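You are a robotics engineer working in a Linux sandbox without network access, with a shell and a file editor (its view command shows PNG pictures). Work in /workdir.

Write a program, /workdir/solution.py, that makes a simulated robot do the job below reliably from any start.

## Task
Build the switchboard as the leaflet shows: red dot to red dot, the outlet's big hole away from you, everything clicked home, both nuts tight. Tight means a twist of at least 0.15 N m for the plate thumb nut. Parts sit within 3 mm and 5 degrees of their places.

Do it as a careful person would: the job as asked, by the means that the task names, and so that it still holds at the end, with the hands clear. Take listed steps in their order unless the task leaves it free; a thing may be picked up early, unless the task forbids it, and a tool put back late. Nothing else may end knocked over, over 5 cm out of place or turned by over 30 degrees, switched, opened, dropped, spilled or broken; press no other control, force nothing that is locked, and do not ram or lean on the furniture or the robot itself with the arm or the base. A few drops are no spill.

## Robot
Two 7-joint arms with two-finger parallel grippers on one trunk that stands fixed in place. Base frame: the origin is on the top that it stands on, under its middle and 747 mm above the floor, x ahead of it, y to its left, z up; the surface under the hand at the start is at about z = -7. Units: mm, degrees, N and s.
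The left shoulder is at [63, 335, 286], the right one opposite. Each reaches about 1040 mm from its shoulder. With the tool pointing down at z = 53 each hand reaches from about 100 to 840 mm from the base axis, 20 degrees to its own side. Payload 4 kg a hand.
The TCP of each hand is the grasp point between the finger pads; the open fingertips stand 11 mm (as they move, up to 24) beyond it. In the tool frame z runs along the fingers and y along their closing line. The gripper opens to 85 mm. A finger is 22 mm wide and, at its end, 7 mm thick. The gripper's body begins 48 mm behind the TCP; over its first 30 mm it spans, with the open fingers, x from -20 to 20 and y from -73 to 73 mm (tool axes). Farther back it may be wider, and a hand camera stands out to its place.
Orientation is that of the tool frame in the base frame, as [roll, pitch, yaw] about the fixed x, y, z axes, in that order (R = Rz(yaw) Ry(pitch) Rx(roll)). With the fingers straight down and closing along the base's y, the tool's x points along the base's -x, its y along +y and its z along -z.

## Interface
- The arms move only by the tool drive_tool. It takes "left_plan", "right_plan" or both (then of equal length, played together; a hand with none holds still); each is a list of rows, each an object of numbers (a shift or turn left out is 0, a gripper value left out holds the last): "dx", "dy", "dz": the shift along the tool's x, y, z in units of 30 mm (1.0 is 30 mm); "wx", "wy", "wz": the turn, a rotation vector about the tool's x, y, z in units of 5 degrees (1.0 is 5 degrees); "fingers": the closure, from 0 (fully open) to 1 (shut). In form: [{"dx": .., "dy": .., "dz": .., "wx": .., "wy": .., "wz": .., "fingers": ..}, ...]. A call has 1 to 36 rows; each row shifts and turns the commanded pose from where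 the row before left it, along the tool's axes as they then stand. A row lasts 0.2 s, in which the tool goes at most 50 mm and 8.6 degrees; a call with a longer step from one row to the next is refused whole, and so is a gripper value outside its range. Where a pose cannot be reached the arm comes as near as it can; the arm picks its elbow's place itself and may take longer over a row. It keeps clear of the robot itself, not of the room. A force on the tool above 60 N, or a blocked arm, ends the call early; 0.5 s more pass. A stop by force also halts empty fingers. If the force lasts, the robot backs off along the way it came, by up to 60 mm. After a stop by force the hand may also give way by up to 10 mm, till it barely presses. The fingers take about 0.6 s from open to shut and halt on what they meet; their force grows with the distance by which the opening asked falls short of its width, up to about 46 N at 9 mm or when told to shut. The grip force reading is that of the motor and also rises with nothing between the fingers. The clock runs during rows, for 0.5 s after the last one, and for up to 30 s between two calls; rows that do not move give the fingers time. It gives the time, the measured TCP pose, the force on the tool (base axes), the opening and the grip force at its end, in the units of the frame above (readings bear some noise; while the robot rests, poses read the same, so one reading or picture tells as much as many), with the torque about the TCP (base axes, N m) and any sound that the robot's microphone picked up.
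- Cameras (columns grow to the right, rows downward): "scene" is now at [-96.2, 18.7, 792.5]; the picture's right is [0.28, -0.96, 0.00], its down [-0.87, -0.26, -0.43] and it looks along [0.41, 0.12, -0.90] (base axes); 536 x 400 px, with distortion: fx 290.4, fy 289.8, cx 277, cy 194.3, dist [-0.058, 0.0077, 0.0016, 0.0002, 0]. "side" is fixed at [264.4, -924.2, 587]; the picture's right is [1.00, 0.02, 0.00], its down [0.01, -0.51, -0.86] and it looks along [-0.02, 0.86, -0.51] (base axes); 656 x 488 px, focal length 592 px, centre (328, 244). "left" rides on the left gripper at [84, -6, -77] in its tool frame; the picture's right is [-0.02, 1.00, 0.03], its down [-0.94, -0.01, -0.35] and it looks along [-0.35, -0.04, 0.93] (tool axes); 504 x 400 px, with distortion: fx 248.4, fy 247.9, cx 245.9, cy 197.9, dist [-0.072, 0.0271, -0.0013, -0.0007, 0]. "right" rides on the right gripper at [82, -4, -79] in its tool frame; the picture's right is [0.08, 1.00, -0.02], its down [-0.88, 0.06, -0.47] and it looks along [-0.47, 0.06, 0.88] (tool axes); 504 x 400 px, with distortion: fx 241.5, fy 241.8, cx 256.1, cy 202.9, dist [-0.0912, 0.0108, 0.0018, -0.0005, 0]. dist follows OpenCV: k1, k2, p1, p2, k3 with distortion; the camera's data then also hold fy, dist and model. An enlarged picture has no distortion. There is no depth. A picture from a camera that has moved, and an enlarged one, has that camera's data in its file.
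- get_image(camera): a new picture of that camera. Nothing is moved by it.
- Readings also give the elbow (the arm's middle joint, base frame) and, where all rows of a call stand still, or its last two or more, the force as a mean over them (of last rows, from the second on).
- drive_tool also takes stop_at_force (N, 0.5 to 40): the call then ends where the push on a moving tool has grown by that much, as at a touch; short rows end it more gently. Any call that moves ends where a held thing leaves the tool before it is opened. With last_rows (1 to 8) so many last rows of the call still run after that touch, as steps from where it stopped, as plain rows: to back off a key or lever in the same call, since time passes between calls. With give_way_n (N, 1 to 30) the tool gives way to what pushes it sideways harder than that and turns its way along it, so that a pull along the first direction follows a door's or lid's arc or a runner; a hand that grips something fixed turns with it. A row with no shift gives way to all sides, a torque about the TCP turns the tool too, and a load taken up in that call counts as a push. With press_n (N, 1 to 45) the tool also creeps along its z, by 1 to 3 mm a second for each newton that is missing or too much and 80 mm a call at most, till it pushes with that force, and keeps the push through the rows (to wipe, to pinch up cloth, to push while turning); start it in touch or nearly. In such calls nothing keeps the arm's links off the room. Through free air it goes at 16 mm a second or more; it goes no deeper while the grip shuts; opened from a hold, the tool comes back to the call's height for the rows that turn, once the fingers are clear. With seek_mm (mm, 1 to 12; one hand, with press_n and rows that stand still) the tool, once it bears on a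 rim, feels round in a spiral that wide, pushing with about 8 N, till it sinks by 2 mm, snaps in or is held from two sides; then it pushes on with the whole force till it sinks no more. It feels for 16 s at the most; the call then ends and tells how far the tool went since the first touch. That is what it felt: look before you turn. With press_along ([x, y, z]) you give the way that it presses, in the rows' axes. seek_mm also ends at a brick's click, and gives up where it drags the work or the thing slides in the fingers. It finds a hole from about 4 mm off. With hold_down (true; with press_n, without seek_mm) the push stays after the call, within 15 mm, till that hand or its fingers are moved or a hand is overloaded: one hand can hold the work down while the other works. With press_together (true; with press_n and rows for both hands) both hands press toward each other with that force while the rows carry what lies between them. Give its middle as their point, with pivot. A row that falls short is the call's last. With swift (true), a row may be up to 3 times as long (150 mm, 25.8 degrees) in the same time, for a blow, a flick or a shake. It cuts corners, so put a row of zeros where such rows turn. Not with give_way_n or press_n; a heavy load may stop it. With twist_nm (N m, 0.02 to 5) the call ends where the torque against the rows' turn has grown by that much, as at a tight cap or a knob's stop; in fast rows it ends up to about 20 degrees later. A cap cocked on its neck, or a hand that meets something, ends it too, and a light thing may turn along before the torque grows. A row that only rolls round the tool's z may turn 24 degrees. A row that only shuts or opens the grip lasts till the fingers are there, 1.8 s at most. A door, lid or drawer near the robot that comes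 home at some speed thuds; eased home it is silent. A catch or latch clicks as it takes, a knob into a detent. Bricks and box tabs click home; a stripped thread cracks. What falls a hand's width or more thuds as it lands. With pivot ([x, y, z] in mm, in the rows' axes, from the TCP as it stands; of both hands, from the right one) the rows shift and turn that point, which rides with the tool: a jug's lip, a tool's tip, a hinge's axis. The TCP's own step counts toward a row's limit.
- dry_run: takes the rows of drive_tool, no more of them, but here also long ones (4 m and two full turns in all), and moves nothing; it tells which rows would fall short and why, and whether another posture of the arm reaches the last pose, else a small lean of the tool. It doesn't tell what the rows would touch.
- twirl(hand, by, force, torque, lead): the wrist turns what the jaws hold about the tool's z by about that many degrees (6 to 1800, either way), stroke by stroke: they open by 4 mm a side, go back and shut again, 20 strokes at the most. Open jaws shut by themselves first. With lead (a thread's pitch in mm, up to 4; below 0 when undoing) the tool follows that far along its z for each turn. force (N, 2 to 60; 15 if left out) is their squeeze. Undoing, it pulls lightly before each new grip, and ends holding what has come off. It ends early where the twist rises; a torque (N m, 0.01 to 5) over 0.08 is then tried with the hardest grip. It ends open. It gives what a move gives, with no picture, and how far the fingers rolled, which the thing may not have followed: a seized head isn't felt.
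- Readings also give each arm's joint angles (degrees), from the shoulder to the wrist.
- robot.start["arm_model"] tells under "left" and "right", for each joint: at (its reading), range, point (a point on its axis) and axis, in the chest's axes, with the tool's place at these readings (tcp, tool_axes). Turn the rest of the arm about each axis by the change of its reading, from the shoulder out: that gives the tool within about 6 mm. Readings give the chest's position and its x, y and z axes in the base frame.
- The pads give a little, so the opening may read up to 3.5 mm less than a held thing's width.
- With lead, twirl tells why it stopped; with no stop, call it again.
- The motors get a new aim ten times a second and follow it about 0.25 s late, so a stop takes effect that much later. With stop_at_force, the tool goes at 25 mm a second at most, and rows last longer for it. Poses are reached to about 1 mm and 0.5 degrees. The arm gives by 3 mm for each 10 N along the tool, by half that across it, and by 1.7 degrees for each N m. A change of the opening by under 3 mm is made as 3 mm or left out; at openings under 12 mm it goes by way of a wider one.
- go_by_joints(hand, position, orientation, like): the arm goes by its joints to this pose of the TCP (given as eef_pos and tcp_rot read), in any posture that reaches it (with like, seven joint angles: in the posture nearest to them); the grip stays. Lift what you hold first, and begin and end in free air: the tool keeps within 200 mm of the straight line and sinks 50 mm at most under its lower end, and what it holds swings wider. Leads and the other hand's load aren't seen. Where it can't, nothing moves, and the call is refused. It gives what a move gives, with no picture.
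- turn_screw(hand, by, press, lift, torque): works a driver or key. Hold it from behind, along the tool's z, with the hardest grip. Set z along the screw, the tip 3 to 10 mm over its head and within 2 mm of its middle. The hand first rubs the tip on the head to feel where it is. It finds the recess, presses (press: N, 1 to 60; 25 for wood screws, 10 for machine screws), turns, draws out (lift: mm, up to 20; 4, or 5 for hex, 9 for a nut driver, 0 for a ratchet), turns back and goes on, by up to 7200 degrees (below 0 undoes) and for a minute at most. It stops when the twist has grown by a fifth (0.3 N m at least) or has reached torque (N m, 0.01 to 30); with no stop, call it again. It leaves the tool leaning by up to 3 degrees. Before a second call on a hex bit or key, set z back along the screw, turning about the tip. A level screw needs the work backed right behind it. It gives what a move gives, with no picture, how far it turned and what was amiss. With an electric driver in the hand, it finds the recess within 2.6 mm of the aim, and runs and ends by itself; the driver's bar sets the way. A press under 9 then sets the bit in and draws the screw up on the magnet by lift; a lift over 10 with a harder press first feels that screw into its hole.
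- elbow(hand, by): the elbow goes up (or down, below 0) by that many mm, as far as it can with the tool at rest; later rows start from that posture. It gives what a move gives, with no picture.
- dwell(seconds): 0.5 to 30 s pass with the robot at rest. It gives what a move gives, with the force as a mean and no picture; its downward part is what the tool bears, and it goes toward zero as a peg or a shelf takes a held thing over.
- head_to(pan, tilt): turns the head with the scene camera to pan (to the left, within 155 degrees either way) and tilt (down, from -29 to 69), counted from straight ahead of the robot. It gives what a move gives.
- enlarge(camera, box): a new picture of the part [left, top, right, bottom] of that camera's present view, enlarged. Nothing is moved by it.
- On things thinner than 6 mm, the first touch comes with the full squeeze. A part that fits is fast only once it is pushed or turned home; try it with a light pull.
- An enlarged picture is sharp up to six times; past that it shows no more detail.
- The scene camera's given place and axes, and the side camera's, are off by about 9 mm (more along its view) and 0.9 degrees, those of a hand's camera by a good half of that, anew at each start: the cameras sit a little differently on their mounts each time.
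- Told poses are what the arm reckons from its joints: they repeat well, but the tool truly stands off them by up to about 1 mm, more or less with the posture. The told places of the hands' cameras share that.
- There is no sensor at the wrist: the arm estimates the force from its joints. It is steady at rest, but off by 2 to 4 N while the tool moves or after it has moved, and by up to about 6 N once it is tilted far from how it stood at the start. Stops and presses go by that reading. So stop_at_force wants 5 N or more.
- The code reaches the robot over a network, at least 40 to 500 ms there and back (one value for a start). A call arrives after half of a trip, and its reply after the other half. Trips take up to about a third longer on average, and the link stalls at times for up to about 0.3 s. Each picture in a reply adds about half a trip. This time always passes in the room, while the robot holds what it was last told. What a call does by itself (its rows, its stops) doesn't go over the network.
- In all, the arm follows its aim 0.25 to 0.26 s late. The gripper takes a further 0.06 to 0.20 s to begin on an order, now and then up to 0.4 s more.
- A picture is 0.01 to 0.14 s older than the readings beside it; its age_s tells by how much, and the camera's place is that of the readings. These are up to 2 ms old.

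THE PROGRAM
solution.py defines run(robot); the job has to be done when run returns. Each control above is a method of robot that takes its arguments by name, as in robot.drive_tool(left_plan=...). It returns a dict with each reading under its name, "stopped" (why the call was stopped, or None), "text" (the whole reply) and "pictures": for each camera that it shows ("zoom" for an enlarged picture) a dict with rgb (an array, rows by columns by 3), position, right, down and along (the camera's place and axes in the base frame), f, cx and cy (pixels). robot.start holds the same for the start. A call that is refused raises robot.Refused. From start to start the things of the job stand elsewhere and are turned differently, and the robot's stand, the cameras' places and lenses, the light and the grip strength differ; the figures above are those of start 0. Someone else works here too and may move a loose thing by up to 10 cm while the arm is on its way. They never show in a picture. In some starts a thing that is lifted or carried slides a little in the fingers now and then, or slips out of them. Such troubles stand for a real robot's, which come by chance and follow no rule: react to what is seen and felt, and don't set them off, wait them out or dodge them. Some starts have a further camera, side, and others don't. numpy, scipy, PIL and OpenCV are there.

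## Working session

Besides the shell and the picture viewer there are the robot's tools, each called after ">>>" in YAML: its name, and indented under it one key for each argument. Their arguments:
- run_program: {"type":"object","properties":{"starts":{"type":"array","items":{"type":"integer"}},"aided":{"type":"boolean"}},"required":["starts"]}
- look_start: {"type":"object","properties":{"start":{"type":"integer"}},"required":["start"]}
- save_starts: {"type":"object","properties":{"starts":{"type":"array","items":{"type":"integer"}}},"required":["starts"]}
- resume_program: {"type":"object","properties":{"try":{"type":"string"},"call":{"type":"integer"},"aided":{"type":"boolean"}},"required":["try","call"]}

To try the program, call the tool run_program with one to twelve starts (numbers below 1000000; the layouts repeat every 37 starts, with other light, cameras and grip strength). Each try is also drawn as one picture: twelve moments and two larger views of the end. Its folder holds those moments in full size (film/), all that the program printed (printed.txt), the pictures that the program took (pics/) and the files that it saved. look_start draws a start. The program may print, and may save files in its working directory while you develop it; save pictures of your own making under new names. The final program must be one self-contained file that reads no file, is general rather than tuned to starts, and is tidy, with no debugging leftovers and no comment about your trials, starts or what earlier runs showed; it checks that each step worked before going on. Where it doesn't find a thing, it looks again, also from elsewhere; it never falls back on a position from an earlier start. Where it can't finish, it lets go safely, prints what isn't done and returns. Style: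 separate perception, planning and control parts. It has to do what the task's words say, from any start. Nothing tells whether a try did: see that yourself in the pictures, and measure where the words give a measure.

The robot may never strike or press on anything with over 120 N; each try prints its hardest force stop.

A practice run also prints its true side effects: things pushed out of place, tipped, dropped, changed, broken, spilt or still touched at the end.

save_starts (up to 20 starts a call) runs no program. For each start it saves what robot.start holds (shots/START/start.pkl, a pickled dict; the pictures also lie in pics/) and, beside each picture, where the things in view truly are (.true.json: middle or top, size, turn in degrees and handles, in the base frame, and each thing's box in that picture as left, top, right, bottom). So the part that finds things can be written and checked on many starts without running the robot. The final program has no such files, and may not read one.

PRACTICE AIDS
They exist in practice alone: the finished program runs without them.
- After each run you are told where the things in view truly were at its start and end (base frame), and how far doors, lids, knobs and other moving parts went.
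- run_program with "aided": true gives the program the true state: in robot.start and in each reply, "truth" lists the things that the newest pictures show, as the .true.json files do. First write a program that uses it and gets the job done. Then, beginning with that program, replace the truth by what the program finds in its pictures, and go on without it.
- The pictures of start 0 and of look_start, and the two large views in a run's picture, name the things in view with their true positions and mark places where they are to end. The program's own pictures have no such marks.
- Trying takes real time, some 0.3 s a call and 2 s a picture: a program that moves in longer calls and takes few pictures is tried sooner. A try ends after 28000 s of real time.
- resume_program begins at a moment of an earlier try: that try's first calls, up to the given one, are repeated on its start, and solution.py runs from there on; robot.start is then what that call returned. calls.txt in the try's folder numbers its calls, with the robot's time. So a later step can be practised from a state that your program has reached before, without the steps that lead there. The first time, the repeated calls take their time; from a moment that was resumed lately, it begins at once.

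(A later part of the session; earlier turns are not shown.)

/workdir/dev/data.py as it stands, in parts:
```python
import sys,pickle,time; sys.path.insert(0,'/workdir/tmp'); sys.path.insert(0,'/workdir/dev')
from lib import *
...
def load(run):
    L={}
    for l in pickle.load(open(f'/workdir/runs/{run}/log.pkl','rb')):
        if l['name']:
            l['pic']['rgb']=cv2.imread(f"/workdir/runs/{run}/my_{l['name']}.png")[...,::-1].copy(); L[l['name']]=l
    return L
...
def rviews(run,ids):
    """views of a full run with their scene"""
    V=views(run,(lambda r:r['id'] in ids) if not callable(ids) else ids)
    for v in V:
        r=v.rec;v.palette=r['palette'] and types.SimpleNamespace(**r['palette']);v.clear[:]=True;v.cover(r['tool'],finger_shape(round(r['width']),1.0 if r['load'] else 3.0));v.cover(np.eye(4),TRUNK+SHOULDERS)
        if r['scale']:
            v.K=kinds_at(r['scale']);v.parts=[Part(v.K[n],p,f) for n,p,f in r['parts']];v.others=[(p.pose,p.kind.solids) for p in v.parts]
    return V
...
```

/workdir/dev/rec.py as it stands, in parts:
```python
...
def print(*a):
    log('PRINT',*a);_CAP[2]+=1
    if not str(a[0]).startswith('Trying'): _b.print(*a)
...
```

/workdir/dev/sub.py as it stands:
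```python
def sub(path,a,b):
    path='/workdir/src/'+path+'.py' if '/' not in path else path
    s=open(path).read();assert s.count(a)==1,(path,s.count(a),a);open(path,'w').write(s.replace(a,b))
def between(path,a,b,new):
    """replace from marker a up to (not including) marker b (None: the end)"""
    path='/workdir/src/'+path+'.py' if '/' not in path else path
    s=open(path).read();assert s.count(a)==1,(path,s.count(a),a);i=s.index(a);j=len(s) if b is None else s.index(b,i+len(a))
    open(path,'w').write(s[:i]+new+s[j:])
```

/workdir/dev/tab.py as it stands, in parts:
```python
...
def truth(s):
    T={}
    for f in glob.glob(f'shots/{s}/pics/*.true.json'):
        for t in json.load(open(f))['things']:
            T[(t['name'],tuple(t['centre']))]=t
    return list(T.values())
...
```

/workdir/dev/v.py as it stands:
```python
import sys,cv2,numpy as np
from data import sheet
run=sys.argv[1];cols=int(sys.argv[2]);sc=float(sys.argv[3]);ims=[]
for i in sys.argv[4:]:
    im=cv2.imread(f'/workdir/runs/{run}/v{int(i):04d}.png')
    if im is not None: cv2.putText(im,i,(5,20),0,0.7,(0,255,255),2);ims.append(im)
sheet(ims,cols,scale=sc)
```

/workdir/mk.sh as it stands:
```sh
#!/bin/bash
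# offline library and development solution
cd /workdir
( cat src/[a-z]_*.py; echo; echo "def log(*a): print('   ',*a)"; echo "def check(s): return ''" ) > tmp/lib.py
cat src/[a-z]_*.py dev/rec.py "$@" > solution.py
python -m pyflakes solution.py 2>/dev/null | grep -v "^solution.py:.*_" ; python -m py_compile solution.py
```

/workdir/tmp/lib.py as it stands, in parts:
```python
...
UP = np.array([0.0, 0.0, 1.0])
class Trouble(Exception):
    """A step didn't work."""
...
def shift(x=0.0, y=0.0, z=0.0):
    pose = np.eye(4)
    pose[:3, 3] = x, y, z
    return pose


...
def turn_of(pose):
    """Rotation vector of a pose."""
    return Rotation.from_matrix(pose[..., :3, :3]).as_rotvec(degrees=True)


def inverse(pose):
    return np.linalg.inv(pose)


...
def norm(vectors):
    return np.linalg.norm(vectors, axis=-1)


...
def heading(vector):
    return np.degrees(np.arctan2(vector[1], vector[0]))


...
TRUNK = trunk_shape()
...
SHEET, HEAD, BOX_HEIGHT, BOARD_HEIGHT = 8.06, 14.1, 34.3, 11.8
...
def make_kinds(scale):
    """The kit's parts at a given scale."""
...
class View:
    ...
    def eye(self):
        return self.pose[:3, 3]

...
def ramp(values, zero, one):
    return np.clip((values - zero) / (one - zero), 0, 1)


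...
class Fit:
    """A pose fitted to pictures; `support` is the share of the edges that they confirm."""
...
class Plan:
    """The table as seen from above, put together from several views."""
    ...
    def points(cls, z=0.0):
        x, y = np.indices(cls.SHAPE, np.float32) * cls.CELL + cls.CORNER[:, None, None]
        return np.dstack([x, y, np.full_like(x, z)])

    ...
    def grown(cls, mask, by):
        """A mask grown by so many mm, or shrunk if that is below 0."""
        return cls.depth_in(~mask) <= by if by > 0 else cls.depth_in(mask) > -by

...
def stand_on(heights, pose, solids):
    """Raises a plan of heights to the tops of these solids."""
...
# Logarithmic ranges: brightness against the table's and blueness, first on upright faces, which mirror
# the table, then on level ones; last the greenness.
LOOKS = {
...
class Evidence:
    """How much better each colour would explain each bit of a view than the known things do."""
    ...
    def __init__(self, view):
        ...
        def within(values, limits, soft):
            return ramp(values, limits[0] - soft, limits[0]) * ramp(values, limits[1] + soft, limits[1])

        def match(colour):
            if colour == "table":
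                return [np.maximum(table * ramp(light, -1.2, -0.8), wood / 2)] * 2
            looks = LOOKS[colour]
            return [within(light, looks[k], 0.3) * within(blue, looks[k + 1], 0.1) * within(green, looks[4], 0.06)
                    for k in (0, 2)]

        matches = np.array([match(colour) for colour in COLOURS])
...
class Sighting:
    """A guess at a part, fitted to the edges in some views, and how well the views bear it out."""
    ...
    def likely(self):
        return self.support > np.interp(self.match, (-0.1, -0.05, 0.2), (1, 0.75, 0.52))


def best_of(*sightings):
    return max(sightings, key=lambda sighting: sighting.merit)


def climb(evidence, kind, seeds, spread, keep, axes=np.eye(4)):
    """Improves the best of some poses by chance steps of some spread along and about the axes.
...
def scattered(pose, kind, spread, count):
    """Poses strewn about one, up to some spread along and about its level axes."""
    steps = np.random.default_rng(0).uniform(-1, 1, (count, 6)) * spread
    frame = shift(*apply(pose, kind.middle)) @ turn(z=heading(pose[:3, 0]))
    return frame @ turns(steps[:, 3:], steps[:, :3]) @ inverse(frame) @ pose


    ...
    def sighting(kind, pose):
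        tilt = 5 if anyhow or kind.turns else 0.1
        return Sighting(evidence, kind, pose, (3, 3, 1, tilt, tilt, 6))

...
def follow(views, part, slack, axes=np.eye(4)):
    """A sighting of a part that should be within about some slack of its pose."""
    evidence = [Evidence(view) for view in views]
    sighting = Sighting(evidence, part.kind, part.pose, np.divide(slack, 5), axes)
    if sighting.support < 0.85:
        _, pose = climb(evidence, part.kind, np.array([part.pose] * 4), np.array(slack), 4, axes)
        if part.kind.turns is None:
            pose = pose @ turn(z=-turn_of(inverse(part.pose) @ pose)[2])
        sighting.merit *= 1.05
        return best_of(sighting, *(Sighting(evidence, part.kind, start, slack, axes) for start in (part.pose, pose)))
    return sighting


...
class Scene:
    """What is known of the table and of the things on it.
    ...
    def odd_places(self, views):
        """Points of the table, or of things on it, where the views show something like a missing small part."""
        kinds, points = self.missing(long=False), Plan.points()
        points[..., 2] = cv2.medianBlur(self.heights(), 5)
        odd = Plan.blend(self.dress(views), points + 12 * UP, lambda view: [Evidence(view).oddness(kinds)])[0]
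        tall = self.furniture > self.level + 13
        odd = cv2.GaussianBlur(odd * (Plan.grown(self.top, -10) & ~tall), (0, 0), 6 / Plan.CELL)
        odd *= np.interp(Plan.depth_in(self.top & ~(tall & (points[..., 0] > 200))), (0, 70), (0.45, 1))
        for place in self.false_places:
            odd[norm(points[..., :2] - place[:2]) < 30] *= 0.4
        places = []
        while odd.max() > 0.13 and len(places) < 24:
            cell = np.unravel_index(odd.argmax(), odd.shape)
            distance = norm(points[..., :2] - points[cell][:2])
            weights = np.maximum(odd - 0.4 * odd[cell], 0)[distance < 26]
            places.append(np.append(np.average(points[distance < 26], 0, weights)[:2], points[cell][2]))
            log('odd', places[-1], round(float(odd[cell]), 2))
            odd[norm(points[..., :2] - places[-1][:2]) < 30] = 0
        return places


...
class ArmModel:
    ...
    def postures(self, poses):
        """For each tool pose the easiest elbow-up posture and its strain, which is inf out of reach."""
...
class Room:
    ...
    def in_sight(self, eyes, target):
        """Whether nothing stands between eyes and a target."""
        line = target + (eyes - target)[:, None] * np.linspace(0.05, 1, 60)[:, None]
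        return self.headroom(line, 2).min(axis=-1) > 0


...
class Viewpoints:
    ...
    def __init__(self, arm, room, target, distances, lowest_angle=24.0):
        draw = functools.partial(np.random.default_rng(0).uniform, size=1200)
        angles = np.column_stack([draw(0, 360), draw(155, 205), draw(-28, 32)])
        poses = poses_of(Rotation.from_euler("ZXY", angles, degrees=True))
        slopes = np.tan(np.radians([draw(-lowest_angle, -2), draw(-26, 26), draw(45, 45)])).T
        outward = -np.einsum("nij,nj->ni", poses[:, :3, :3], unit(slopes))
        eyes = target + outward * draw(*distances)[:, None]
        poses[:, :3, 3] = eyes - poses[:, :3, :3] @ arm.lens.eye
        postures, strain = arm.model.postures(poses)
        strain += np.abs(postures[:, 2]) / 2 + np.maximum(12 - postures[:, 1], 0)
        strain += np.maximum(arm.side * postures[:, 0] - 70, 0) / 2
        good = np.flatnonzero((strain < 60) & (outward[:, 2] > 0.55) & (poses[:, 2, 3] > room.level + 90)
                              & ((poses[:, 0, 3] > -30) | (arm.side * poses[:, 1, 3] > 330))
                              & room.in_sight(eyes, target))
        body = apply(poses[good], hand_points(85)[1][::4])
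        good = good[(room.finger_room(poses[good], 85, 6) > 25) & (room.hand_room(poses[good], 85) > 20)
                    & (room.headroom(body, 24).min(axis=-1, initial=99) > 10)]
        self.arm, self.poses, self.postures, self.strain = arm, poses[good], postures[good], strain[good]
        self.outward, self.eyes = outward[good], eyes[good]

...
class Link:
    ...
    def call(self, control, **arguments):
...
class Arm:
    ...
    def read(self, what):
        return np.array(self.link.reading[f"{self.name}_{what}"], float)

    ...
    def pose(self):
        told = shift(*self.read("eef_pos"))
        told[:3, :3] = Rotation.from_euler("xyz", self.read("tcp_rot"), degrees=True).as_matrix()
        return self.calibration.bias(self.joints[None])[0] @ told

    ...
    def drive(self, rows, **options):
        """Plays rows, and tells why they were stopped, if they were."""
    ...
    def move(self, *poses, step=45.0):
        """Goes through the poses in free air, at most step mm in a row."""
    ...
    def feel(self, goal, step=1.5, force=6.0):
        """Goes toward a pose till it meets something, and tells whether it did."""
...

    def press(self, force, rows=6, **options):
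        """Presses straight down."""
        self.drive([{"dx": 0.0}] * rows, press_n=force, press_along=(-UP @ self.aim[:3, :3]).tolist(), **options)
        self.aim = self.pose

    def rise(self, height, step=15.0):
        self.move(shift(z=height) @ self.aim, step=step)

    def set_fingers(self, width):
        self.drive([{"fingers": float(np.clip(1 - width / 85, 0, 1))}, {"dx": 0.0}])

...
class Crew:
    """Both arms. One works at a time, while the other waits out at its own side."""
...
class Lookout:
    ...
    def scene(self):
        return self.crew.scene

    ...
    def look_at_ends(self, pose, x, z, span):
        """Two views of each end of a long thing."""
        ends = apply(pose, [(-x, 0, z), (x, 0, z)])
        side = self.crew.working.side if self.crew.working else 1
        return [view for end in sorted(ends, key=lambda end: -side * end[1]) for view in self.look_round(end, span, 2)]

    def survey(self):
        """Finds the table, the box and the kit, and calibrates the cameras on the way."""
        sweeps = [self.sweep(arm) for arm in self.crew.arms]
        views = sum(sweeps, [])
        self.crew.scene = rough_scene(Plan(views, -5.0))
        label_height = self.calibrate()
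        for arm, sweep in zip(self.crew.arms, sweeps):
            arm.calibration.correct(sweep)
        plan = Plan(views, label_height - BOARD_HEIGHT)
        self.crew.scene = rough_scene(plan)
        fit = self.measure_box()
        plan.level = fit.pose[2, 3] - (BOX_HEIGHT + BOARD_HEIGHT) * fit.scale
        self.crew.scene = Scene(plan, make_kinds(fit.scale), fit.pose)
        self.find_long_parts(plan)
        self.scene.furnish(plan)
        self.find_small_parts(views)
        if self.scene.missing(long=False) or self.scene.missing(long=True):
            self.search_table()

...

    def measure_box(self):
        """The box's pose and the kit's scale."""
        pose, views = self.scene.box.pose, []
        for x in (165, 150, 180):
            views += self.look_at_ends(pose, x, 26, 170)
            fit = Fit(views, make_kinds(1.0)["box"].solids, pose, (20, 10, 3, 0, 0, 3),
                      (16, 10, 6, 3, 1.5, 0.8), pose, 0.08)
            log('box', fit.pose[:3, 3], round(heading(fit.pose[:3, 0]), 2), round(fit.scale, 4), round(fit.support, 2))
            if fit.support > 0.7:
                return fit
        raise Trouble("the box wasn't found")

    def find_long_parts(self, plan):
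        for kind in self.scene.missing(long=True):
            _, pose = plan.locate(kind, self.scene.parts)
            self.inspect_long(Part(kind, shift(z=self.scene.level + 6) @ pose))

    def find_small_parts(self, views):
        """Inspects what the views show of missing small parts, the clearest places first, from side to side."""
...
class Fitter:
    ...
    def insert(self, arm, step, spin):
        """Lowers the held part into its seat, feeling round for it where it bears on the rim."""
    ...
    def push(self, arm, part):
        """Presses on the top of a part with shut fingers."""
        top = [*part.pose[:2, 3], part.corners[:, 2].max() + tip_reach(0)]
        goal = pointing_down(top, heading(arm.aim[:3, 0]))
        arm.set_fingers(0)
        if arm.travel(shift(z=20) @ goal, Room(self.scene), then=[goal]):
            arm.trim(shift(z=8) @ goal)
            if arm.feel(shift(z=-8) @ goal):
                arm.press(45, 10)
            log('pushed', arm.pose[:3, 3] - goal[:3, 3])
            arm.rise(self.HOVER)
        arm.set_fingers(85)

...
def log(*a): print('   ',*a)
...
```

```bash
cd /workdir && grep "c29[0-9]\]\|c30[0-9]\]\|c31[0-9]\]\|c32[0-3]\]" runs/020_start2/out.txt | sed 's/row 1, 2.*(row/(row/' | cut -c1-170 | head -50; grep "c5[01][0-9]\]" runs/020_start3/out.txt | cut -c1-300; python dev/v.py 020_start3 4 0.8 504 518 662 734 2>/dev/null; python - <<'EOF'
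import pickle
st=pickle.load(open('/workdir/runs/020_start2/start.pkl','rb'))
for h in ('left','right'): print(st['arm_model'][h])
EOF
```

```text
[512 c290]  NOFOLLOW right 33 [ 82.1 178.5 240.8] (row 1: joint 6 at its end (1 is at the shoulder); short by 132.0 mm and 0.0 degrees; another posture of the arm reaches
[512 c291]  NOFOLLOW right 28 [ 82.1 178.5 240.8] (row 1: joint 6 at its end (1 is at the shoulder); short by 115.0 mm and 0.0 degrees; another posture of the arm reaches
[512 c292]  NOFOLLOW right 23 [107.9 212.1 156.3] (row 1: joint 6 at its end (1 is at the shoulder); short by 88.0 mm and 0.0 degrees; another posture of the arm reaches 
[512 c293]  NOFOLLOW right 23 [107.9 212.1 156.3] (row 1: joint 6 at its end (1 is at the shoulder); short by 187.0 mm and 0.0 degrees; another posture of the arm r
[512 c294]  NOFOLLOW right 34 [107.9 212.1 156.3] (row 1: joint 6 at its end (1 is at the shoulder); short by 138.0 mm and 0.0 degrees; another posture of the arm reaches
[512 c295]  NOFOLLOW right 29 [107.9 212.1 156.3] (row 1: joint 6 at its end (1 is at the shoulder); short by 100.0 mm and 1.0 degrees; another posture of the arm reaches
[512 c296]  NOFOLLOW right 23 [109.8 194.1 153.5] (row 1: joint 6 at its end (1 is at the shoulder); short by 81.0 mm and 0.0 degrees; another posture of the arm reaches 
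[512 c297]  NOFOLLOW right 23 [109.8 194.1 153.5] (row 1: joint 6 at its end (1 is at the shoulder); short by 193.0 mm and 0.0 degrees; another posture of the arm r
[512 c298]  NOFOLLOW right 34 [109.8 194.1 153.5] (row 1: joint 6 at its end (1 is at the shoulder); short by 132.0 mm and 0.0 degrees; another posture of the arm reaches
[512 c299]  NOFOLLOW right 29 [109.8 194.1 153.5] (row 1: joint 6 at its end (1 is at the shoulder); short by 120.0 mm and 0.0 degrees; another posture of the arm reaches
[512 c300]  NOFOLLOW right 22 [198.9 211.1 141. ] (row 1: joint 6 at its end (1 is at the shoulder); short by 64.0 mm and 0.0 degrees; another posture of the arm reaches 
[512 c301]  NOFOLLOW right 23 [198.9 211.1 141. ] (row 1: joint 6 at its end (1 is at the shoulder); short by 197.0 mm and 0.0 degrees; another posture of the arm r
[512 c302]  NOFOLLOW right 31 [198.9 211.1 141. ] (row 1: joint 6 at its end (1 is at the shoulder); short by 84.0 mm and 0.0 degrees; another posture of the arm reaches 
[512 c303]  NOFOLLOW right 35 [198.9 211.1 141. ] (row 1: joint 6 at its end (1 is at the shoulder); short by 138.0 mm and 0.0 degrees; another posture of the arm reaches
[512 c304]  NOFOLLOW right 22 [190.4 203.2 113.8] (row 1: joint 6 at its end (1 is at the shoulder); short by 74.0 mm and 0.0 degrees; another posture of the arm reaches 
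[512 c305]  NOFOLLOW right 22 [190.4 203.2 113.8] (row 1: joint 6 at its end (1 is at the shoulder); short by 204.0 mm and 0.0 degrees; another posture of the arm reach
[512 c306]  NOFOLLOW right 31 [190.4 203.2 113.8] (row 1: joint 6 at its end (1 is at the shoulder); short by 90.0 mm and 0.0 degrees; another posture of the arm reaches 
[512 c307]  NOFOLLOW right 34 [190.4 203.2 113.8] (row 1: joint 6 at its end (1 is at the shoulder); short by 138.0 mm and 0.0 degrees; another posture of the arm reaches
[512 c308]  NOFOLLOW right 24 [203.2 256.7 166.1] (row 1: joint 6 at its end (1 is at the shoulder); short by 68.0 mm and 0.0 degrees; another posture of the arm reaches 
[512 c309]  NOFOLLOW right 24 [203.2 256.7 166.1] (row 1: joint 6 at its end (1 is at the shoulder); short by 200.0 mm and 1.0 degrees; another posture of the a
[512 c310]  NOFOLLOW right 33 [203.2 256.7 166.1] (row 1: joint 6 at its end (1 is at the shoulder); short by 83.0 mm and 0.0 degrees; another posture of the arm reaches 
[512 c311]  NOFOLLOW right 36 [203.2 256.7 166.1] (row 1: joint 6 at its end (1 is at the shoulder); short by 138.0 mm and 0.0 degrees; another posture of the arm reach
[512 c312]  NOFOLLOW right 21 [120.5 182.  117.4] (row 1: joint 6 at its end (1 is at the shoulder); short by 143.0 mm and 0.0 degrees; another posture of the arm reaches
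[512 c313]  NOFOLLOW right 20 [120.5 182.  117.4] (row 1: joint 6 at its end (1 is at the shoulder); short by 199.0 mm and 0.0 degrees; another posture of the arm reaches
[512 c314]  NOFOLLOW right 30 [120.5 182.  117.4] (row 1: joint 6 at its end (1 is at the shoulder); short by 130.0 mm and 0.0 degrees; another posture of the arm reaches
[512 c315]  NOFOLLOW right 29 [120.5 182.  117.4] (row 1: joint 6 at its end (1 is at the shoulder); short by 110.0 mm and 0.0 degrees; another posture of the arm reaches
[512 c316]  NOFOLLOW right 23 [193.2 201.5 168.7] (row 1: joint 6 at its end (1 is at the shoulder); short by 56.0 mm and 0.0 degrees; another posture of the arm reaches 
[512 c317]  NOFOLLOW right 23 [193.2 201.5 168.7] (row 1: joint 6 at its end (1 is at the shoulder); short by 215.0 mm and 0.0 degrees; another posture of the arm r
[512 c318]  NOFOLLOW right 35 [193.2 201.5 168.7] (row 1: joint 6 at its end (1 is at the shoulder); short by 133.0 mm and 0.0 degrees; another posture of the arm reaches
[512 c319]  NOFOLLOW right 31 [193.2 201.5 168.7] (row 1: joint 6 at its end (1 is at the shoulder); short by 107.0 mm and 0.0 degrees; another posture of the arm reaches
[512 c320]  NOFOLLOW right 23 [190.  264.4 186.8] (row 1: joint 6 at its end (1 is at the shoulder); short by 78.0 mm and 0.0 degrees; another posture of the arm reaches 
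[512 c321]  NOFOLLOW right 23 [190.  264.4 186.8] (row 1: joint 6 at its end (1 is at the shoulder); short by 199.0 mm and 0.0 degrees; another posture of the arm r
[512 c322]  NOFOLLOW right 35 [190.  264.4 186.8] (row 1: joint 6 at its end (1 is at the shoulder); short by 128.0 mm and 0.0 degrees; another posture of the arm reaches
[512 c323]  NOFOLLOW right 32 [190.  264.4 186.8] (row 1: joint 6 at its end (1 is at the shoulder); short by 98.0 mm and 0.0 degrees; another posture of the arm reaches 
[862 c501]  mv right rise 1 [153.6 122.8  61.9] err [ 0.1  0.2 -0.1] 0.40 [ 78  38   0 101   0  39 -97]
[866 c503]  mv right travel 18 [295.3 202.8 117.9] err [0.6 0.1 0. ] 0.08 [ 53  49 -26  70  22  64   2]
[866 c504] load [ 0.  0. -0.] [-0. -0.  0.] m -0.48 s 0.90 T [-0.4 -0.  -0.6] tilt 0
[866 c505] align grid [0.2 0.9 0.1] 0.08 0.91 342
[868 c506]  mv right trim 1 [295.5 202.4  96.9] err [-0.2  0.  -0.1] 0.14 [ 53  50 -25  72  22  61   1]
[868 c506] trimmed [-0.2  0.  19.8] [-0.   0.1 -0.1]
[870 c507]   .. stopped in row 9 (right hand): the force on the tool changed by as much as was asked; the commanded pose now lies on the row's line, as far along as the tool got
[870 c507] felt True [-0.4  0.2 11.2] [2.1 1.3 0.8] [ 0.   0.2 -0. ]
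[872 c508] sought {} [-1.1  0.3  5.8]
[888 c509]   .. the right tool went since the first touch: [-0.5, -0.6, -1.6]
[888 c509] sought {'seek_mm': 3} [-0.4 -0.2  4.3]
[890 c510] pressed 20 [-0.4 -0.4  4. ]
[892 c511]   .. heard: snap
[892 c511] pressed 32 [-1.1 -0.4 -0.4]
[895 c513]  mv right rise 1 [292.8 201.2 110.6] err [ -2.4  -2.1 -21.1] 0.76 [ 53  49 -26  71  22  63   1]
[895 c513] PRINT Trying again: the right hand ended 21 mm and 1 degrees short.
[896 c514]  mv left rise 1 [ 60.3 710.  329.9] err [-0.  -0.   0.1] 0.00 [-86   9   4  91   0  78 -89]
[897 c515]  mv right rise 1 [292.8 201.1 115.8] err [ 0.  -0.1  0.4] 0.00 [ 53  49 -26  71  22  64   2]
[897 c515] ADVANCE switch [295.6 205.7  53.2] rss 250 cpu 66
[897 c515] move switch right 6.0 final lean 11 w 42 62 togo 0.0
[899 c517]  mv right travel 6 [295.7 206.  135.4] err [ 0.5 -0.2 -0.3] 0.21 [ 58  56 -24  52  22  85   4]
[899 c518] confirm [ 0.  -0.3  0. ] [ 0.  -0.  -0.1] m -0.71 s 0.96 T [-0.4 -0.6 -0.7] tilt 0
[899 c518] PRINT Trying again: the switch isn't where it was.
[900 c519]  mv left rise 1 [ 60.3 709.9 329.9] err [-0.  -0.1  0.1] 0.00 [-86   9   4  91   0  78 -89]
{'at': [-8.5, 23.17, 31.89, 87.88, -12.59, 72.56, -137.84], 'range': [[-175.0, 175.0], [-126.0, 126.0], [-175.0, 175.0], [2.0, 145.0], [-175.0, 175.0], [-117.0, 117.0], [-175.0, 175.0]], 'point': [[60.0, 330.0, -128.3], [59.2, 335.3, 0.0], [140.1, 353.9, 193.5], [225.8, 361.2, 385.5], [377.3, 489.6, 321.7], [452.4, 557.2, 290.0], [452.5, 557.1, 122.5]], 'axis': [[0.0, 0.0, -1.0], [-0.1478, 0.989, 0.0], [0.3891, 0.0581, 0.9194], [-0.6058, 0.768, 0.2078], [0.7079, 0.6395, -0.2998], [-0.6704, 0.742, -0.0001], [0.0, -0.0001, -1.0]], 'slides': [False, False, False, False, False, False, False], 'tcp': [452.5, 557.0, -19.5], 'tool_axes': [[-1.0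, 0.0012, 0.0], [0.0012, 1.0, -0.0001], [0.0, -0.0001, -1.0]]}
{'at': [49.8, 24.58, 0.48, 75.02, -0.2, 80.35, 130.65], 'range': [[-175.0, 175.0], [-126.0, 126.0], [-175.0, 175.0], [2.0, 145.0], [-175.0, 175.0], [-117.0, 117.0], [-175.0, 175.0]], 'point': [[60.0, -330.0, -128.3], [64.1, -333.5, 0.0], [125.5, -270.8, 191.4], [177.1, -199.8, 382.7], [306.2, -39.8, 347.9], [374.1, 39.6, 330.2], [374.1, 39.8, 162.8]], 'axis': [[0.0, 0.0, 1.0], [-0.7638, 0.6455, 0.0], [-0.2684, -0.3177, -0.9094], [-0.7588, 0.6513, -0.0035], [-0.6427, -0.7478, 0.1667], [-0.7584, 0.6518, -0.0001], [-0.0006, -0.0006, 1.0]], 'slides': [False, False, False, False, False, False, False], 'tcp': [374.2, 39.9, 20.7], 'tool_axes': [[-1.0, 0.0004, -0.0006], [0.0004, 1.0, 0.0006], [0.0006, 0.0006, -1.0]]}
```

View /workdir/tmp/m.png

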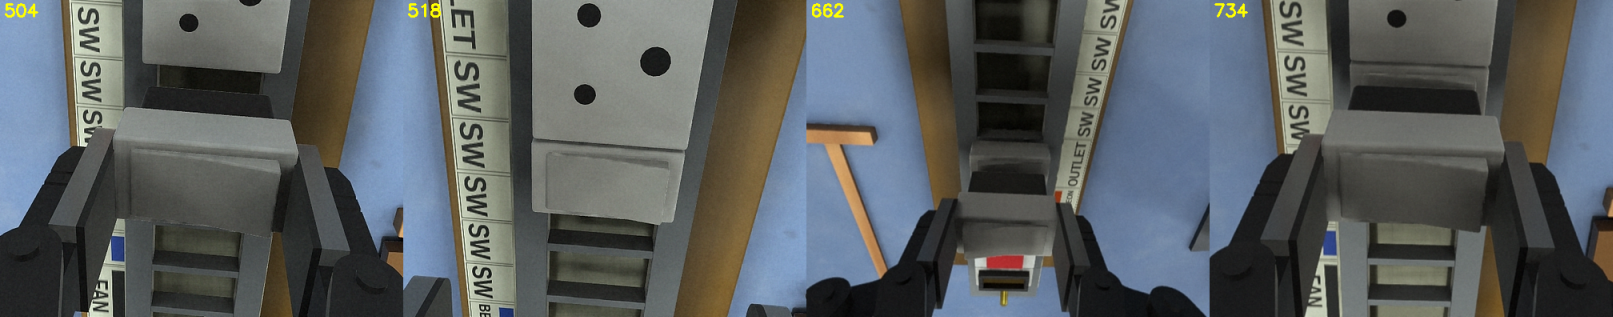

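```bash
cd /workdir && for r in 020_start2 020_start3 018_start9; do grep -A1 " pressed \| sought " runs/$r/out.txt | grep -B1 " mv " | grep -v "^--" | cut -c1-130; done | head -40; grep -B3 -m1 NOFOLLOW runs/020_start2/out.txt | cut -c1-200; grep -B6 -m1 "^\[512.*NOFOLLOW" runs/020_start2/out.txt | cut -c1-200
```

```text
[660 c408] pressed [-0.4  0.7  0.3]
[664 c410]  mv right rise 1 [296.2 266.3 104.9] err [ -0.9   0.6 -10.9] 0.01 [67 55 -1 55  1 68 14]
[766 c461] pressed 20 [-0.1 -1.5  0.6]
[769 c463]  mv left rise 1 [309.6 399.3 125. ] err [-0.3 -0.3 -5.5] 0.09 [-27  15   0 131 -15  39 136]
[517 c316] pressed [0.9 0.3 0.1]
[521 c318]  mv left rise 1 [289.8 165.  116.1] err [-0.8  0.  -5.1] 0.14 [  27   21  -22  126   24   43 -150]
[626 c380] pressed 20 [0.1 0.5 0.2]
[629 c382]  mv left rise 1 [307.3 301.  126.6] err [-0.2  0.5 -6. ] 0.10 [ 13  10   8 136  -2  33 -86]
[796 c467] pressed 32 [-0.2  0.5  1. ]
[799 c469]  mv left rise 1 [299.9 242.9 124.6] err [ -0.4  -0.2 -10.6] 0.10 [  9  11   4 137 -22  33 -68]
[892 c511] pressed 32 [-1.1 -0.4 -0.4]
[895 c513]  mv right rise 1 [292.8 201.2 110.6] err [ -2.4  -2.1 -21.1] 0.76 [ 53  49 -26  71  22  63   1]
[600 c288] pressed [0.6 0.5 0. ]
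[603 c290]  mv left rise 1 [281.3  80.7 110.8] err [-1.1 -0.3 -4.8] 0.46 [  47   26   -9  116   15   47 -152]
[805 c377] pressed 20 [-2.4  0.8 -0.2]
[809 c379]  mv right rise 1 [297.2 207.7 114.8] err [ -0.3   0.1 -10.2] 0.14 [64 48 -2 68  2 64 15]
[487 c266]  mv right travel 9 [ 308.2 -259.2  140.5] err [ 0.5 -0.   0.4] 0.20 [ 10  20   2 120  -7  55 -99]
[487 c267] note carrier [ 140.8 -239.2   -1. ] 83 m 0.80 s 0.96 T [ 0.8 -0.2 -0. ] tilt 82
[502 c270]  mv right travel 56 [  19.4 -237.8  115.8] err [-0.6  0.6  0.1] 0.14 [ 72  53 -79 136  37  71  86]
[502 c272]  NOFOLLOW right 26 [ 132.8 -131.2  118.1] row 1, 2, 3, 4, 5, 6, 7, 8, 9 (row 1: joint 6 at its end (1 is at the shoulder); short by 90.0 mm and 0.0 degrees; another posture of the arm reach
[502 c277]  NOFOLLOW right 45 [   4.9 -160.5  119.3] row 1, 2, 3, 4, 5, 6, 7, 8, 9, 10, 11, 12, 13, 14 (row 1: joint 6 at its end (1 is at the shoulder); short by 156.0 mm and 0.0 degrees; another pos
[502 c278]  NOFOLLOW right 48 [   4.9 -160.5  119.3] row 1, 2, 3, 4, 5, 6, 7, 8, 9, 10, 11, 12, 13, 14, 15, 16, 17, 18, 19, 20, 21, 22, 23, 24 (row 1: joint 6 at its end (1 is at the shoulder); short 
[502 c279]  NOFOLLOW right 42 [   4.9 -160.5  119.3] row 1, 2, 3, 4, 5, 6, 7, 8, 9, 10, 11, 12, 13, 14, 15, 16, 17, 18, 19, 20, 21, 22, 23, 24 (row 1: joint 6 at its end (1 is at the shoulder); short 
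[509 c281]  mv right travel 26 [ -14.8 -227.1  121.6] err [-0.9  0.3 -0.4] 0.25 [109  29 -49 136  27  59  11]
[512 c282]  posture right [143  20  -3 137  12  52  36] err [-0.4  0.3  0.5]
[512 c283] note nut [  17.  -317.9    3.5] 90 m 0.00 s 0.00 T none
[512 c284]  NOFOLLOW right 26 [115.5 215.  178.5] row 1, 2, 3, 4, 5, 6, 7, 8, 9, 10, 11, 12, 13, 14, 15, 16, 17, 18, 19, 20, 21, 22, 23, 24, 25, 26 (row 1: joint 6 at its end (1 is at the shoulder); s
```

```bash
cd /workdir && cat > dev/e2.py <<'EOF'
def run(robot):
    crew=Crew(robot);arm=crew.arms[1]
    def show(t): _b.print(t,round(arm.link.reading['time'],1),arm.pose[:3,3],arm.read('ft_force'),arm.link.last['stopped'])
    z=[{'dx':0.0}]
    arm.set_fingers(0);p=arm.pose.copy();p[:3,3]=300,-480,20;arm.move(shift(z=200)@p,p)
    for seq in range(4):
        arm.aim=arm.pose;arm.move(shift(z=-0)@p);show('top')
        arm.feel(shift(z=-20)@p);show('felt')
        if seq==3: arm.press(12,seek_mm=3)
        else: arm.press(32)
        show('press')
        if seq==0:
            arm.link.call('dwell',seconds=1);show('dwell');arm.drive(z*3);show('zero')
        if seq==1: arm.press(45);show('press');arm.press(2,3);show('light')
        if seq==2: arm.drive([{'fingers':1.0},{'dx':0.0}]);show('fingers')
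        for k in range(3): arm.drive([{'dz':-8/30}]+z);show('up8')
        arm.drive([{'dz':-1.0}]+z)
EOF
./mk.sh dev/e2.py; python - <<'EOF'
import json
t=json.load(open('/workdir/shots/0/pics/000_scene.true.json')) if __import__('os').path.exists('/workdir/shots/0/pics/000_scene.true.json') else None
import glob
print([ (x['name'][:6],x.get('centre')) for x in (t['things'] if isinstance(t,dict) else t)] if t else glob.glob('/workdir/shots/0/*/*'))
EOF
```

```text
[('module', [398.0, 291.0, 7.0]), ('face p', [507.0, -232.0, 3.0]), ('fuse m', [347.0, -274.0, 5.0]), ('indica', [8.0, 158.0, 5.0]), ('outlet', [194.0, 594.0, 8.0]), ('switch', [258.0, 395.0, 5.0]), ('switch', [295.0, 465.0, 5.0]), ('switch', [164.0, 242.0, 5.0]), ('switch', [121.0, 524.0, 5.0]), ('switch', [418.0, -401.0, 5.0]), ('bell p', [345.0, -388.0, 5.0]), ('fan re', [280.0, -197.0, 14.0]), ('fuse c', [194.0, -285.0, 0.0]), ('regula', [269.0, -283.0, 1.0]), ('plate ', [211.0, 310.0, 1.0]), ('plate ', [125.0, -137.0, 1.0])]
```

>>> run_program:
  starts: [0]
  aided: true

```text
start 0: the program ran to its end; ended at 66 s after 37 calls; force stops 0; side effects: none; picture: runs/021_start0/film.png
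truly, at the start (base frame, mm): module grid middle [398.0, 291.0, 7.0], turned -84.0 degrees; face plate middle [507.0, -232.0, 3.0], turned -86.0 degrees; fuse module middle [347.0, -274.0, 5.0], turned -163.0 degrees; indicator module middle [8.0, 158.0, 5.0], turned 34.0 degrees; outlet module middle [194.0, 594.0, 8.0], turned 123.0 degrees; switch module middle [258.0, 395.0, 5.0], turned 170.0 degrees; switch module middle [295.0, 465.0, 5.0], turned 169.0 degrees; switch module middle [164.0, 242.0, 5.0], turned -48.0 degrees; switch module middle [121.0, 524.0, 5.0], turned 70.0 degrees; switch module middle [418.0, -401.0, 5.0], turned 13.0 degrees; bell push module middle [345.0, -388.0, 5.0], turned 84.0 degrees; fan regulator module middle [280.0, -197.0, 14.0], turned 50.0 degrees; fuse carrier middle [194.0, -285.0, 0.0], turned 66.0 degrees; regulator cap middle [269.0, -283.0, 1.0], turned 23.0 degrees; plate thumb nut middle [211.0, 310.0, 1.0], turned 32.0 degrees; plate thumb nut middle [125.0, -137.0, 1.0], turned -67.0 degrees
truly, at the end (base frame, mm): module grid middle [398.0, 291.0, 7.0], turned -84.0 degrees; face plate middle [507.0, -232.0, 3.0], turned -86.0 degrees; fuse module middle [347.0, -274.0, 5.0], turned -163.0 degrees; indicator module middle [8.0, 158.0, 5.0], turned 34.0 degrees; outlet module middle [194.0, 594.0, 8.0], turned 123.0 degrees; switch module middle [258.0, 395.0, 5.0], turned 170.0 degrees; switch module middle [295.0, 465.0, 5.0], turned 169.0 degrees; switch module middle [164.0, 242.0, 5.0], turned -48.0 degrees; switch module middle [121.0, 524.0, 5.0], turned 70.0 degrees; switch module middle [418.0, -401.0, 5.0], turned 13.0 degrees; bell push module middle [345.0, -388.0, 5.0], turned 84.0 degrees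; fan regulator module middle [280.0, -197.0, 14.0], turned 50.0 degrees; fuse carrier middle [194.0, -285.0, 0.0], turned 66.0 degrees; regulator cap middle [269.0, -283.0, 1.0], turned 23.0 degrees; plate thumb nut middle [211.0, 310.0, 1.0], turned 32.0 degrees; plate thumb nut middle [125.0, -137.0, 1.0], turned -67.0 degrees
top 7.3 [ 299.9 -480.8   20.4] [-1.   1.4  1.9] None
felt 9.1 [ 299.6 -481.3   16.9] [-1.6  0.1  0.7] stopped in row 5 (right hand): the force on the tool changed by as much as was asked; the commanded pose now lies on the row's line, as far along as the tool got
press 11.0 [ 299.6 -481.2   16.8] [-5.2  1.1 33.2] None
dwell 12.7 [ 299.6 -481.2   16.8] [-5.2  1.  33.1] None
zero 14.0 [ 299.6 -481.2   16.8] [-5.2  1.  33.1] None
up8 15.1 [ 299.3 -481.3   16.8] [-4.5 -0.7  9.2] None
up8 16.2 [ 299.9 -480.7   21.5] [-1.   1.   0.2] None
up8 17.4 [ 299.7 -480.4   30.1] [-0.1 -2.1  0. ] None
top 19.6 [ 299.8 -479.8   19.9] [-2.9  0.8 -0.1] None
felt 21.2 [ 300.8 -480.2   16.6] [-2.6 -0.3 -0.2] stopped in row 4 (right hand): the force on the tool changed by as much as was asked; the commanded pose now lies on the row's line, as far along as the tool got
press 23.1 [ 300.7 -480.    16.5] [-6.4  0.  32.1] None
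press 25.0 [ 300.7 -480.    16.5] [-7.5  0.  44.1] None
light 26.4 [ 300.8 -480.1   16.6] [-3.1 -0.6  2.6] None
up8 27.5 [ 300.2 -479.9   23.8] [-0.6  1.1 -0.1] None
up8 28.6 [ 299.9 -480.    31.7] [0.4 1.9 0.2] None
up8 29.7 [ 300.1 -480.1   39.9] [-1.1  0.6 -1.6] None
top 32.1 [ 300.  -479.9   19.8] [-0.2  0.3  0.3] None
felt 33.9 [ 299.7 -480.    16.8] [-1.3  1.1  1.1] stopped in row 5 (right hand): the force on the tool changed by as much as was asked; the commanded pose now lies on the row's line, as far along as the tool got
press 35.8 [ 299.7 -479.9   16.7] [-4.5  1.7 29.9] None
fingers 36.9 [ 299.7 -479.9   16.7] [-4.5  1.8 29.9] None
up8 38.0 [ 299.8 -480.1   16.8] [-2.5  0.3  7.1] None
up8 39.1 [ 299.8 -480.4   21.7] [-1.  -0.6 -0.9] None
up8 40.2 [ 299.8 -479.9   30.9] [-2.1  0.1  0. ] None
top 42.5 [ 299.7 -479.3   19.6] [-0.5 -1.8 -0.6] None
felt 44.0 [ 299.7 -480.    16.7] [-0.3  0.1 -0.3] stopped in row 4 (right hand): the force on the tool changed by as much as was asked; the commanded pose now lies on the row's line, as far along as the tool got
press 61.1 [ 297.  -478.    16.9] [-2.4 -4.   7.5] None
up8 62.2 [ 296.4 -475.8   22.4] [-2.6  0.3 -0.1] None
up8 63.3 [ 296.1 -475.1   30.3] [-1.2  1.  -0.6] None
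up8 64.5 [ 295.7 -475.5   38.4] [-1.7  0.   1.2] None
```

```bash
cd /workdir && grep " odd " runs/020_start2/out.txt | head -20 | tr '\n' ' ' | sed 's/\[[0-9]* c[0-9]*\] odd//g'; echo; grep " odd " runs/020_start3/out.txt | head -20 | tr '\n' ' '| sed 's/\[[0-9]* c[0-9]*\] odd//g'; ls runs/020_start2/v02[78]*; python dev/v.py 020_start2 4 0.8 271 283 33 35 2>/dev/null
```

```text
 [136.7 508.8  -8.1] 0.85  [120.2  24.1  -8.1] 0.85  [334.3 544.   -8.1] 0.85  [122.3 638.4  -8.1] 0.85  [182.5 376.7  -8.1] 0.85  [291.7 630.3  -8.1] 0.85  [ 250.9 -237.6   -8.1] 0.84  [306.8 -34.4  -8.1] 0.84  [ 296.9 -115.5   -8.1] 0.84  [406.  798.8  -8.1] 0.83  [ 140.2 -238.1   -8.1] 0.81  [172.4 147.5  -8.1] 0.75  [   1.1 -322.    -8.1] 0.73  [200.  -57.7  -8.1] 0.72  [133.8 282.6  -8.1] 0.7  [89.1 20.2 -8.1] 0.7  [149.7 480.8  -8.1] 0.58  [ 112.  -308.5    2. ] 0.58  [111.   -6.9  -8.1] 0.55  [ 111.  -356.5    2. ] 0.53 
 [160.1 547.8  -5.1] 0.85  [ 145.9 -283.3   -5.1] 0.85  [268.3 488.9  -5.1] 0.85  [291.8 423.3  -5.1] 0.85  [159.9 407.4  -5.1] 0.85  [315.5 613.8  -5.1] 0.85  [168.1 137.   -5.1] 0.84  [ 264.6 -120.6   -5.1] 0.84  [ 382.2 -340.5   -5.1] 0.83  [522.3 386.9  -5.1] 0.83  [106.  183.6  -5.1] 0.82  [ 144.3 -137.2   -5.1] 0.75  [91.7 42.1 -5.1] 0.7  [ 266.4 -258.    -5.1] 0.68  [  63.1 -393.9   -5.1] 0.6  [ 126.6 -308.8   -5.1] 0.55  [179.8 524.6  -5.1] 0.49  [189.3 560.3  -5.1] 0.48  [130.7 539.8  -5.1] 0.47  [ 171.  -267.6   -5.1] 0.47 runs/020_start2/v0271.png
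runs/020_start2/v0283.png
```

View /workdir/tmp/m.png

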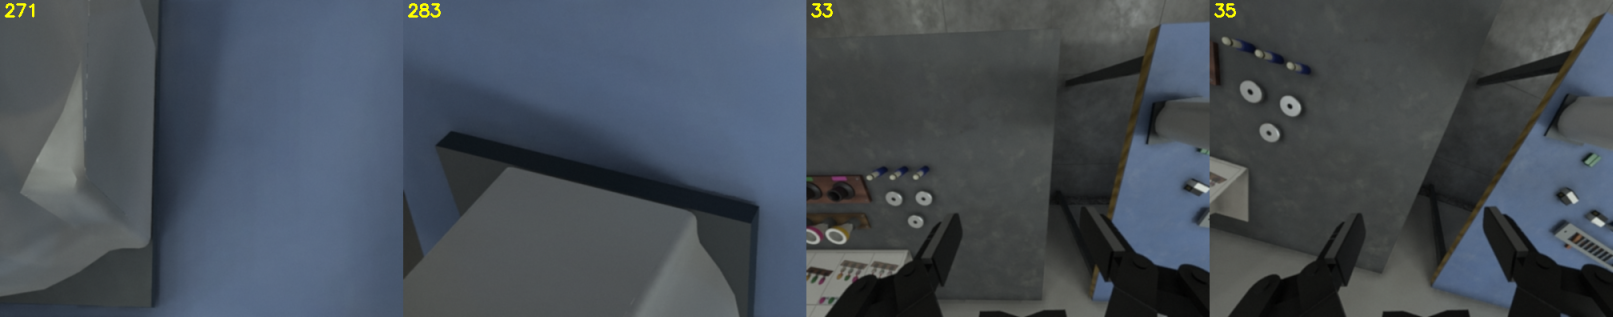

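```bash
cd /workdir
cat > /tmp/ed.py <<'EOF'
import sys; sys.path.insert(0,'/workdir/dev')
from sub import *
between('p_arm','    def press(','    def rise(','''    def press(self, force, **options):
        """Presses straight down for a moment, and eases off again."""
        down = (-UP @ self.aim[:3, :3]).tolist()
        self.drive([{"dx": 0.0}] * 7, press_n=force, press_along=down, **options)
        self.drive([{"dx": 0.0}] * 3, press_n=4, press_along=down)
        self.aim = self.pose

''')
sub('r_handle','arm.press(45, 10)','arm.press(45)')
sub('l_room','strain += np.maximum(arm.side * postures[:, 0] - 70, 0) / 2','strain += np.maximum(postures[:, 0] - 70, 0) / 2 + np.maximum(postures[:, 3] - 125, 0)')
sub('l_room','''                              & room.in_sight(eyes, target))''','''                              & (norm(poses[:, :2, 3] - arm.model.shoulder[:2]) > 150) & room.in_sight(eyes, target))''')
sub('g_recognise','''            return [within(light, looks[k], 0.3) * within(blue, looks[k + 1], 0.1) * within(green, looks[4], 0.06)
                    for k in (0, 2)]
''','''            upright, level = (within(light, looks[k], 0.3) * within(blue, looks[k + 1], 0.1) for k in (0, 2))
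            return np.array([upright, np.maximum(level, 0.7 * upright)]) * within(green, looks[4], 0.06)
''')
sub('g_recognise','''# the table, then on level ones; last the greenness.''','''# the table, then on level ones, which in shadow look like upright ones; last the greenness.''')
sub('g_recognise','''np.interp(self.match, (-0.1, -0.05, 0.2), (1, 0.75, 0.52))''','''np.interp(self.match, (0, 0.2), (0.78, 0.52))''')
sub('g_recognise','''        sighting.merit *= 1.05
        return best_of(sighting, *(Sighting(evidence, part.kind, start, slack, axes) for start in (part.pose, pose)))
''','''        others = [Sighting(evidence, part.kind, start, slack, axes) for start in (part.pose, pose)]
        return max(sighting, *others, key=lambda each: each.support + max(each.match, 0) + 0.05 * (each is sighting))
''')
sub('h_scene','''        odd = cv2.GaussianBlur(odd * (Plan.grown(self.top, -10) & ~tall), (0, 0), 6 / Plan.CELL)
''','''        trunk = Plan.grown(stand_on(np.full(Plan.SHAPE, -9, np.float32), np.eye(4), TRUNK) > 0, 8)
        odd = cv2.GaussianBlur(odd * (Plan.grown(self.top, -10) & ~tall & ~trunk), (0, 0), 6 / Plan.CELL)
''')
sub('h_scene','odd[norm(points[..., :2] - places[-1][:2]) < 30] = 0','odd *= ramp(norm(points[..., :2] - places[-1][:2]), 28, 48)')
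between('q_look','    def measure_box','    def find_long_parts','''    def measure_box(self):
        """The box's pose and the kit's scale."""
        def fit_from(scale):
            start = shift(z=(scale - 1) * BOX_HEIGHT) @ pose
            return Fit(views, make_kinds(scale)["box"].solids, start, (12, 10, 3, 0, 0, 3),
                       (12, 8, 5, 3, 1.5, 0.8), start, 0.04)

        pose, views = self.scene.box.pose, []
        for x in (165, 150, 180):
            views += self.look_at_ends(pose, x, 26, 170)
            fit, scale = max(((fit_from(scale), scale) for scale in np.arange(0.9, 1.11, 0.04)),
                             key=lambda found: found[0].support)
            log('box', fit.pose[:3, 3], round(heading(fit.pose[:3, 0]), 2), round(scale * fit.scale, 4), round(fit.support, 2))
            if fit.support > 0.7:
                return fit.pose, scale * fit.scale
        raise Trouble("the box wasn't found")

''')
sub('q_look','''        fit = self.measure_box()
        plan.level = fit.pose[2, 3] - (BOX_HEIGHT + BOARD_HEIGHT) * fit.scale
        self.crew.scene = Scene(plan, make_kinds(fit.scale), fit.pose)
''','''        pose, scale = self.measure_box()
        plan.level = pose[2, 3] - (BOX_HEIGHT + BOARD_HEIGHT) * scale
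        self.crew.scene = Scene(plan, make_kinds(scale), pose)
''')
EOF
python /tmp/ed.py && ./mk.sh && export OMP_NUM_THREADS=1 OPENBLAS_NUM_THREADS=1 && cat > dev/t31.py <<'EOF'
from data import *
for run in sys.argv[1:]:
    V=rviews(run,lambda r:'measure_box' in r['tag'])[:4];pose=V[0].parts[0].pose
    for v in V: v.others=[]
    out=[]
    for scale in np.arange(0.9,1.11,0.04):
        start = shift(z=(scale - 1) * BOX_HEIGHT) @ pose
        f=Fit(V, make_kinds(scale)["box"].solids, start, (12, 10, 3, 0, 0, 3),(12, 8, 5, 3, 1.5, 0.8), start, 0.04)
        out.append(f'{scale*f.scale:.3f}:{f.support:.2f}');
        if f.support>0.7: d=(inverse(start)@f.pose)
    print(run,*out,d[:3,3],turn_of(d))
EOF
cd dev; python t31.py 020_start{8,9,2,3} 018_start{2,9}; python - <<'EOF'
import sys;sys.path.insert(0,'/workdir/dev')
import os;os.chdir('/workdir')
from tab import truth
import numpy as np
from scipy.spatial.distance import pdist
print([int(pdist([t['centre'][:2] for t in truth(s) if t['size'][0]<200]).min()) for s in range(20)])
EOF
```

```text
020_start8 0.915:0.35 0.993:0.44 1.019:0.40 1.018:0.43 1.070:0.94 1.070:0.94 [-10.39  -0.66  -1.87] [0.   0.   0.42]
020_start9 0.940:0.70 0.939:0.68 0.940:0.68 1.008:0.35 1.025:0.36 1.056:0.41 [5.22 0.04 1.17] [0.   0.   0.84]
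020_start2 0.909:0.54 0.914:0.55 1.022:0.92 1.022:0.92 1.022:0.92 1.028:0.81 [-0.4   0.54 -3.47] [ 0.    0.   -0.21]
020_start3 0.920:0.35 0.951:0.37 1.007:0.43 1.050:0.94 1.050:0.94 1.050:0.94 [ 1.95 -0.52 -2.6 ] [0.  0.  0.7]
018_start2 0.911:0.40 0.923:0.51 1.023:0.87 1.023:0.87 1.023:0.87 1.023:0.87 [ 0.7   0.71 -3.4 ] [ 0.    0.   -0.52]
018_start9 0.939:0.96 0.938:0.73 0.939:0.96 0.959:0.47 1.022:0.39 1.044:0.47 [12.44  0.4  -1.28] [0.   0.   0.78]
[74, 67, 81, 68, 54, 71, 70, 85, 70, 83, 60, 66, 68, 58, 69, 54, 51, 65, 92, 88]
```

```bash
cd /workdir/dev && export OMP_NUM_THREADS=1 OPENBLAS_NUM_THREADS=1 && cat > t31.py <<'EOF'
from data import *
def measure_box(views,pose):
    evidence=[Evidence(v) for v in views];fits=[]
    for scale in np.arange(0.9,1.11,0.04):
        kind=make_kinds(scale)['box'];start=shift(z=(scale-1)*BOX_HEIGHT)@pose
        sc,start=climb(evidence,kind,scattered(start,kind,(20,10,3,0,0,2),300),(4,2,1,0,0,0.5),4)
        f=Fit(views,kind.solids,start,(4,4,3,0,0,1),(5,3,1.5,0.8),start,0.03)
        print(f'{sc:.0f} {scale*f.scale:.3f}:{f.support:.2f}',end=' | ');fits.append((f,scale))
    return max(fits,key=lambda f:f[0].support)
for run in sys.argv[1:]:
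    V=rviews(run,lambda r:'measure_box' in r['tag'])[:4];pose=V[0].parts[0].pose
    for v in V: v.others=[]
    t0=time.time();f,s=measure_box(V,pose)
    print(run,f.pose[:3,3],heading(f.pose[:3,0]),time.time()-t0)
EOF
python t31.py 020_start{8,9,2,3} 018_start{2,9}
```

```text
45730 0.911:0.37 | 50805 0.935:0.35 | 56967 0.987:0.35 | 62059 1.027:0.38 | 67691 1.070:0.94 | 68164 1.071:0.93 | 020_start8 [ 338.26 -227.77   40.4 ] -83.57899459684111 3.53853440284729
36999 0.940:0.96 | 41956 0.940:0.96 | 39572 0.940:0.96 | 34162 1.016:0.34 | 30973 1.053:0.30 | 23512 1.101:0.29 | 020_start9 [282.07  85.77  36.46] -96.6634230047196 3.453056573867798
51722 0.902:0.35 | 56667 0.946:0.41 | 62843 0.993:0.39 | 68141 1.022:0.92 | 64502 1.029:0.81 | 57154 1.085:0.41 | 020_start2 [296.34 264.95  39.02] -96.23431739300806 3.5515027046203613
41417 0.910:0.32 | 45488 0.943:0.33 | 51828 0.983:0.40 | 56138 1.049:0.86 | 59508 1.050:0.94 | 55453 1.050:0.91 | 020_start3 [291.23 168.12  43.33] -96.79495784376944 3.49285626411438
57106 0.891:0.37 | 63440 0.948:0.38 | 68337 0.984:0.38 | 73000 1.023:0.87 | 69049 1.030:0.75 | 63291 1.087:0.42 | 018_start2 [296.67 265.23  37.71] -96.51398477865777 3.4846997261047363
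43685 0.939:0.96 | 49383 0.939:0.96 | 45776 0.939:0.96 | 41598 1.009:0.41 | 36578 1.052:0.43 | 29931 1.090:0.27 | 018_start9 [282.76  85.6   36.57] -96.71603823459157 3.514333486557007
```

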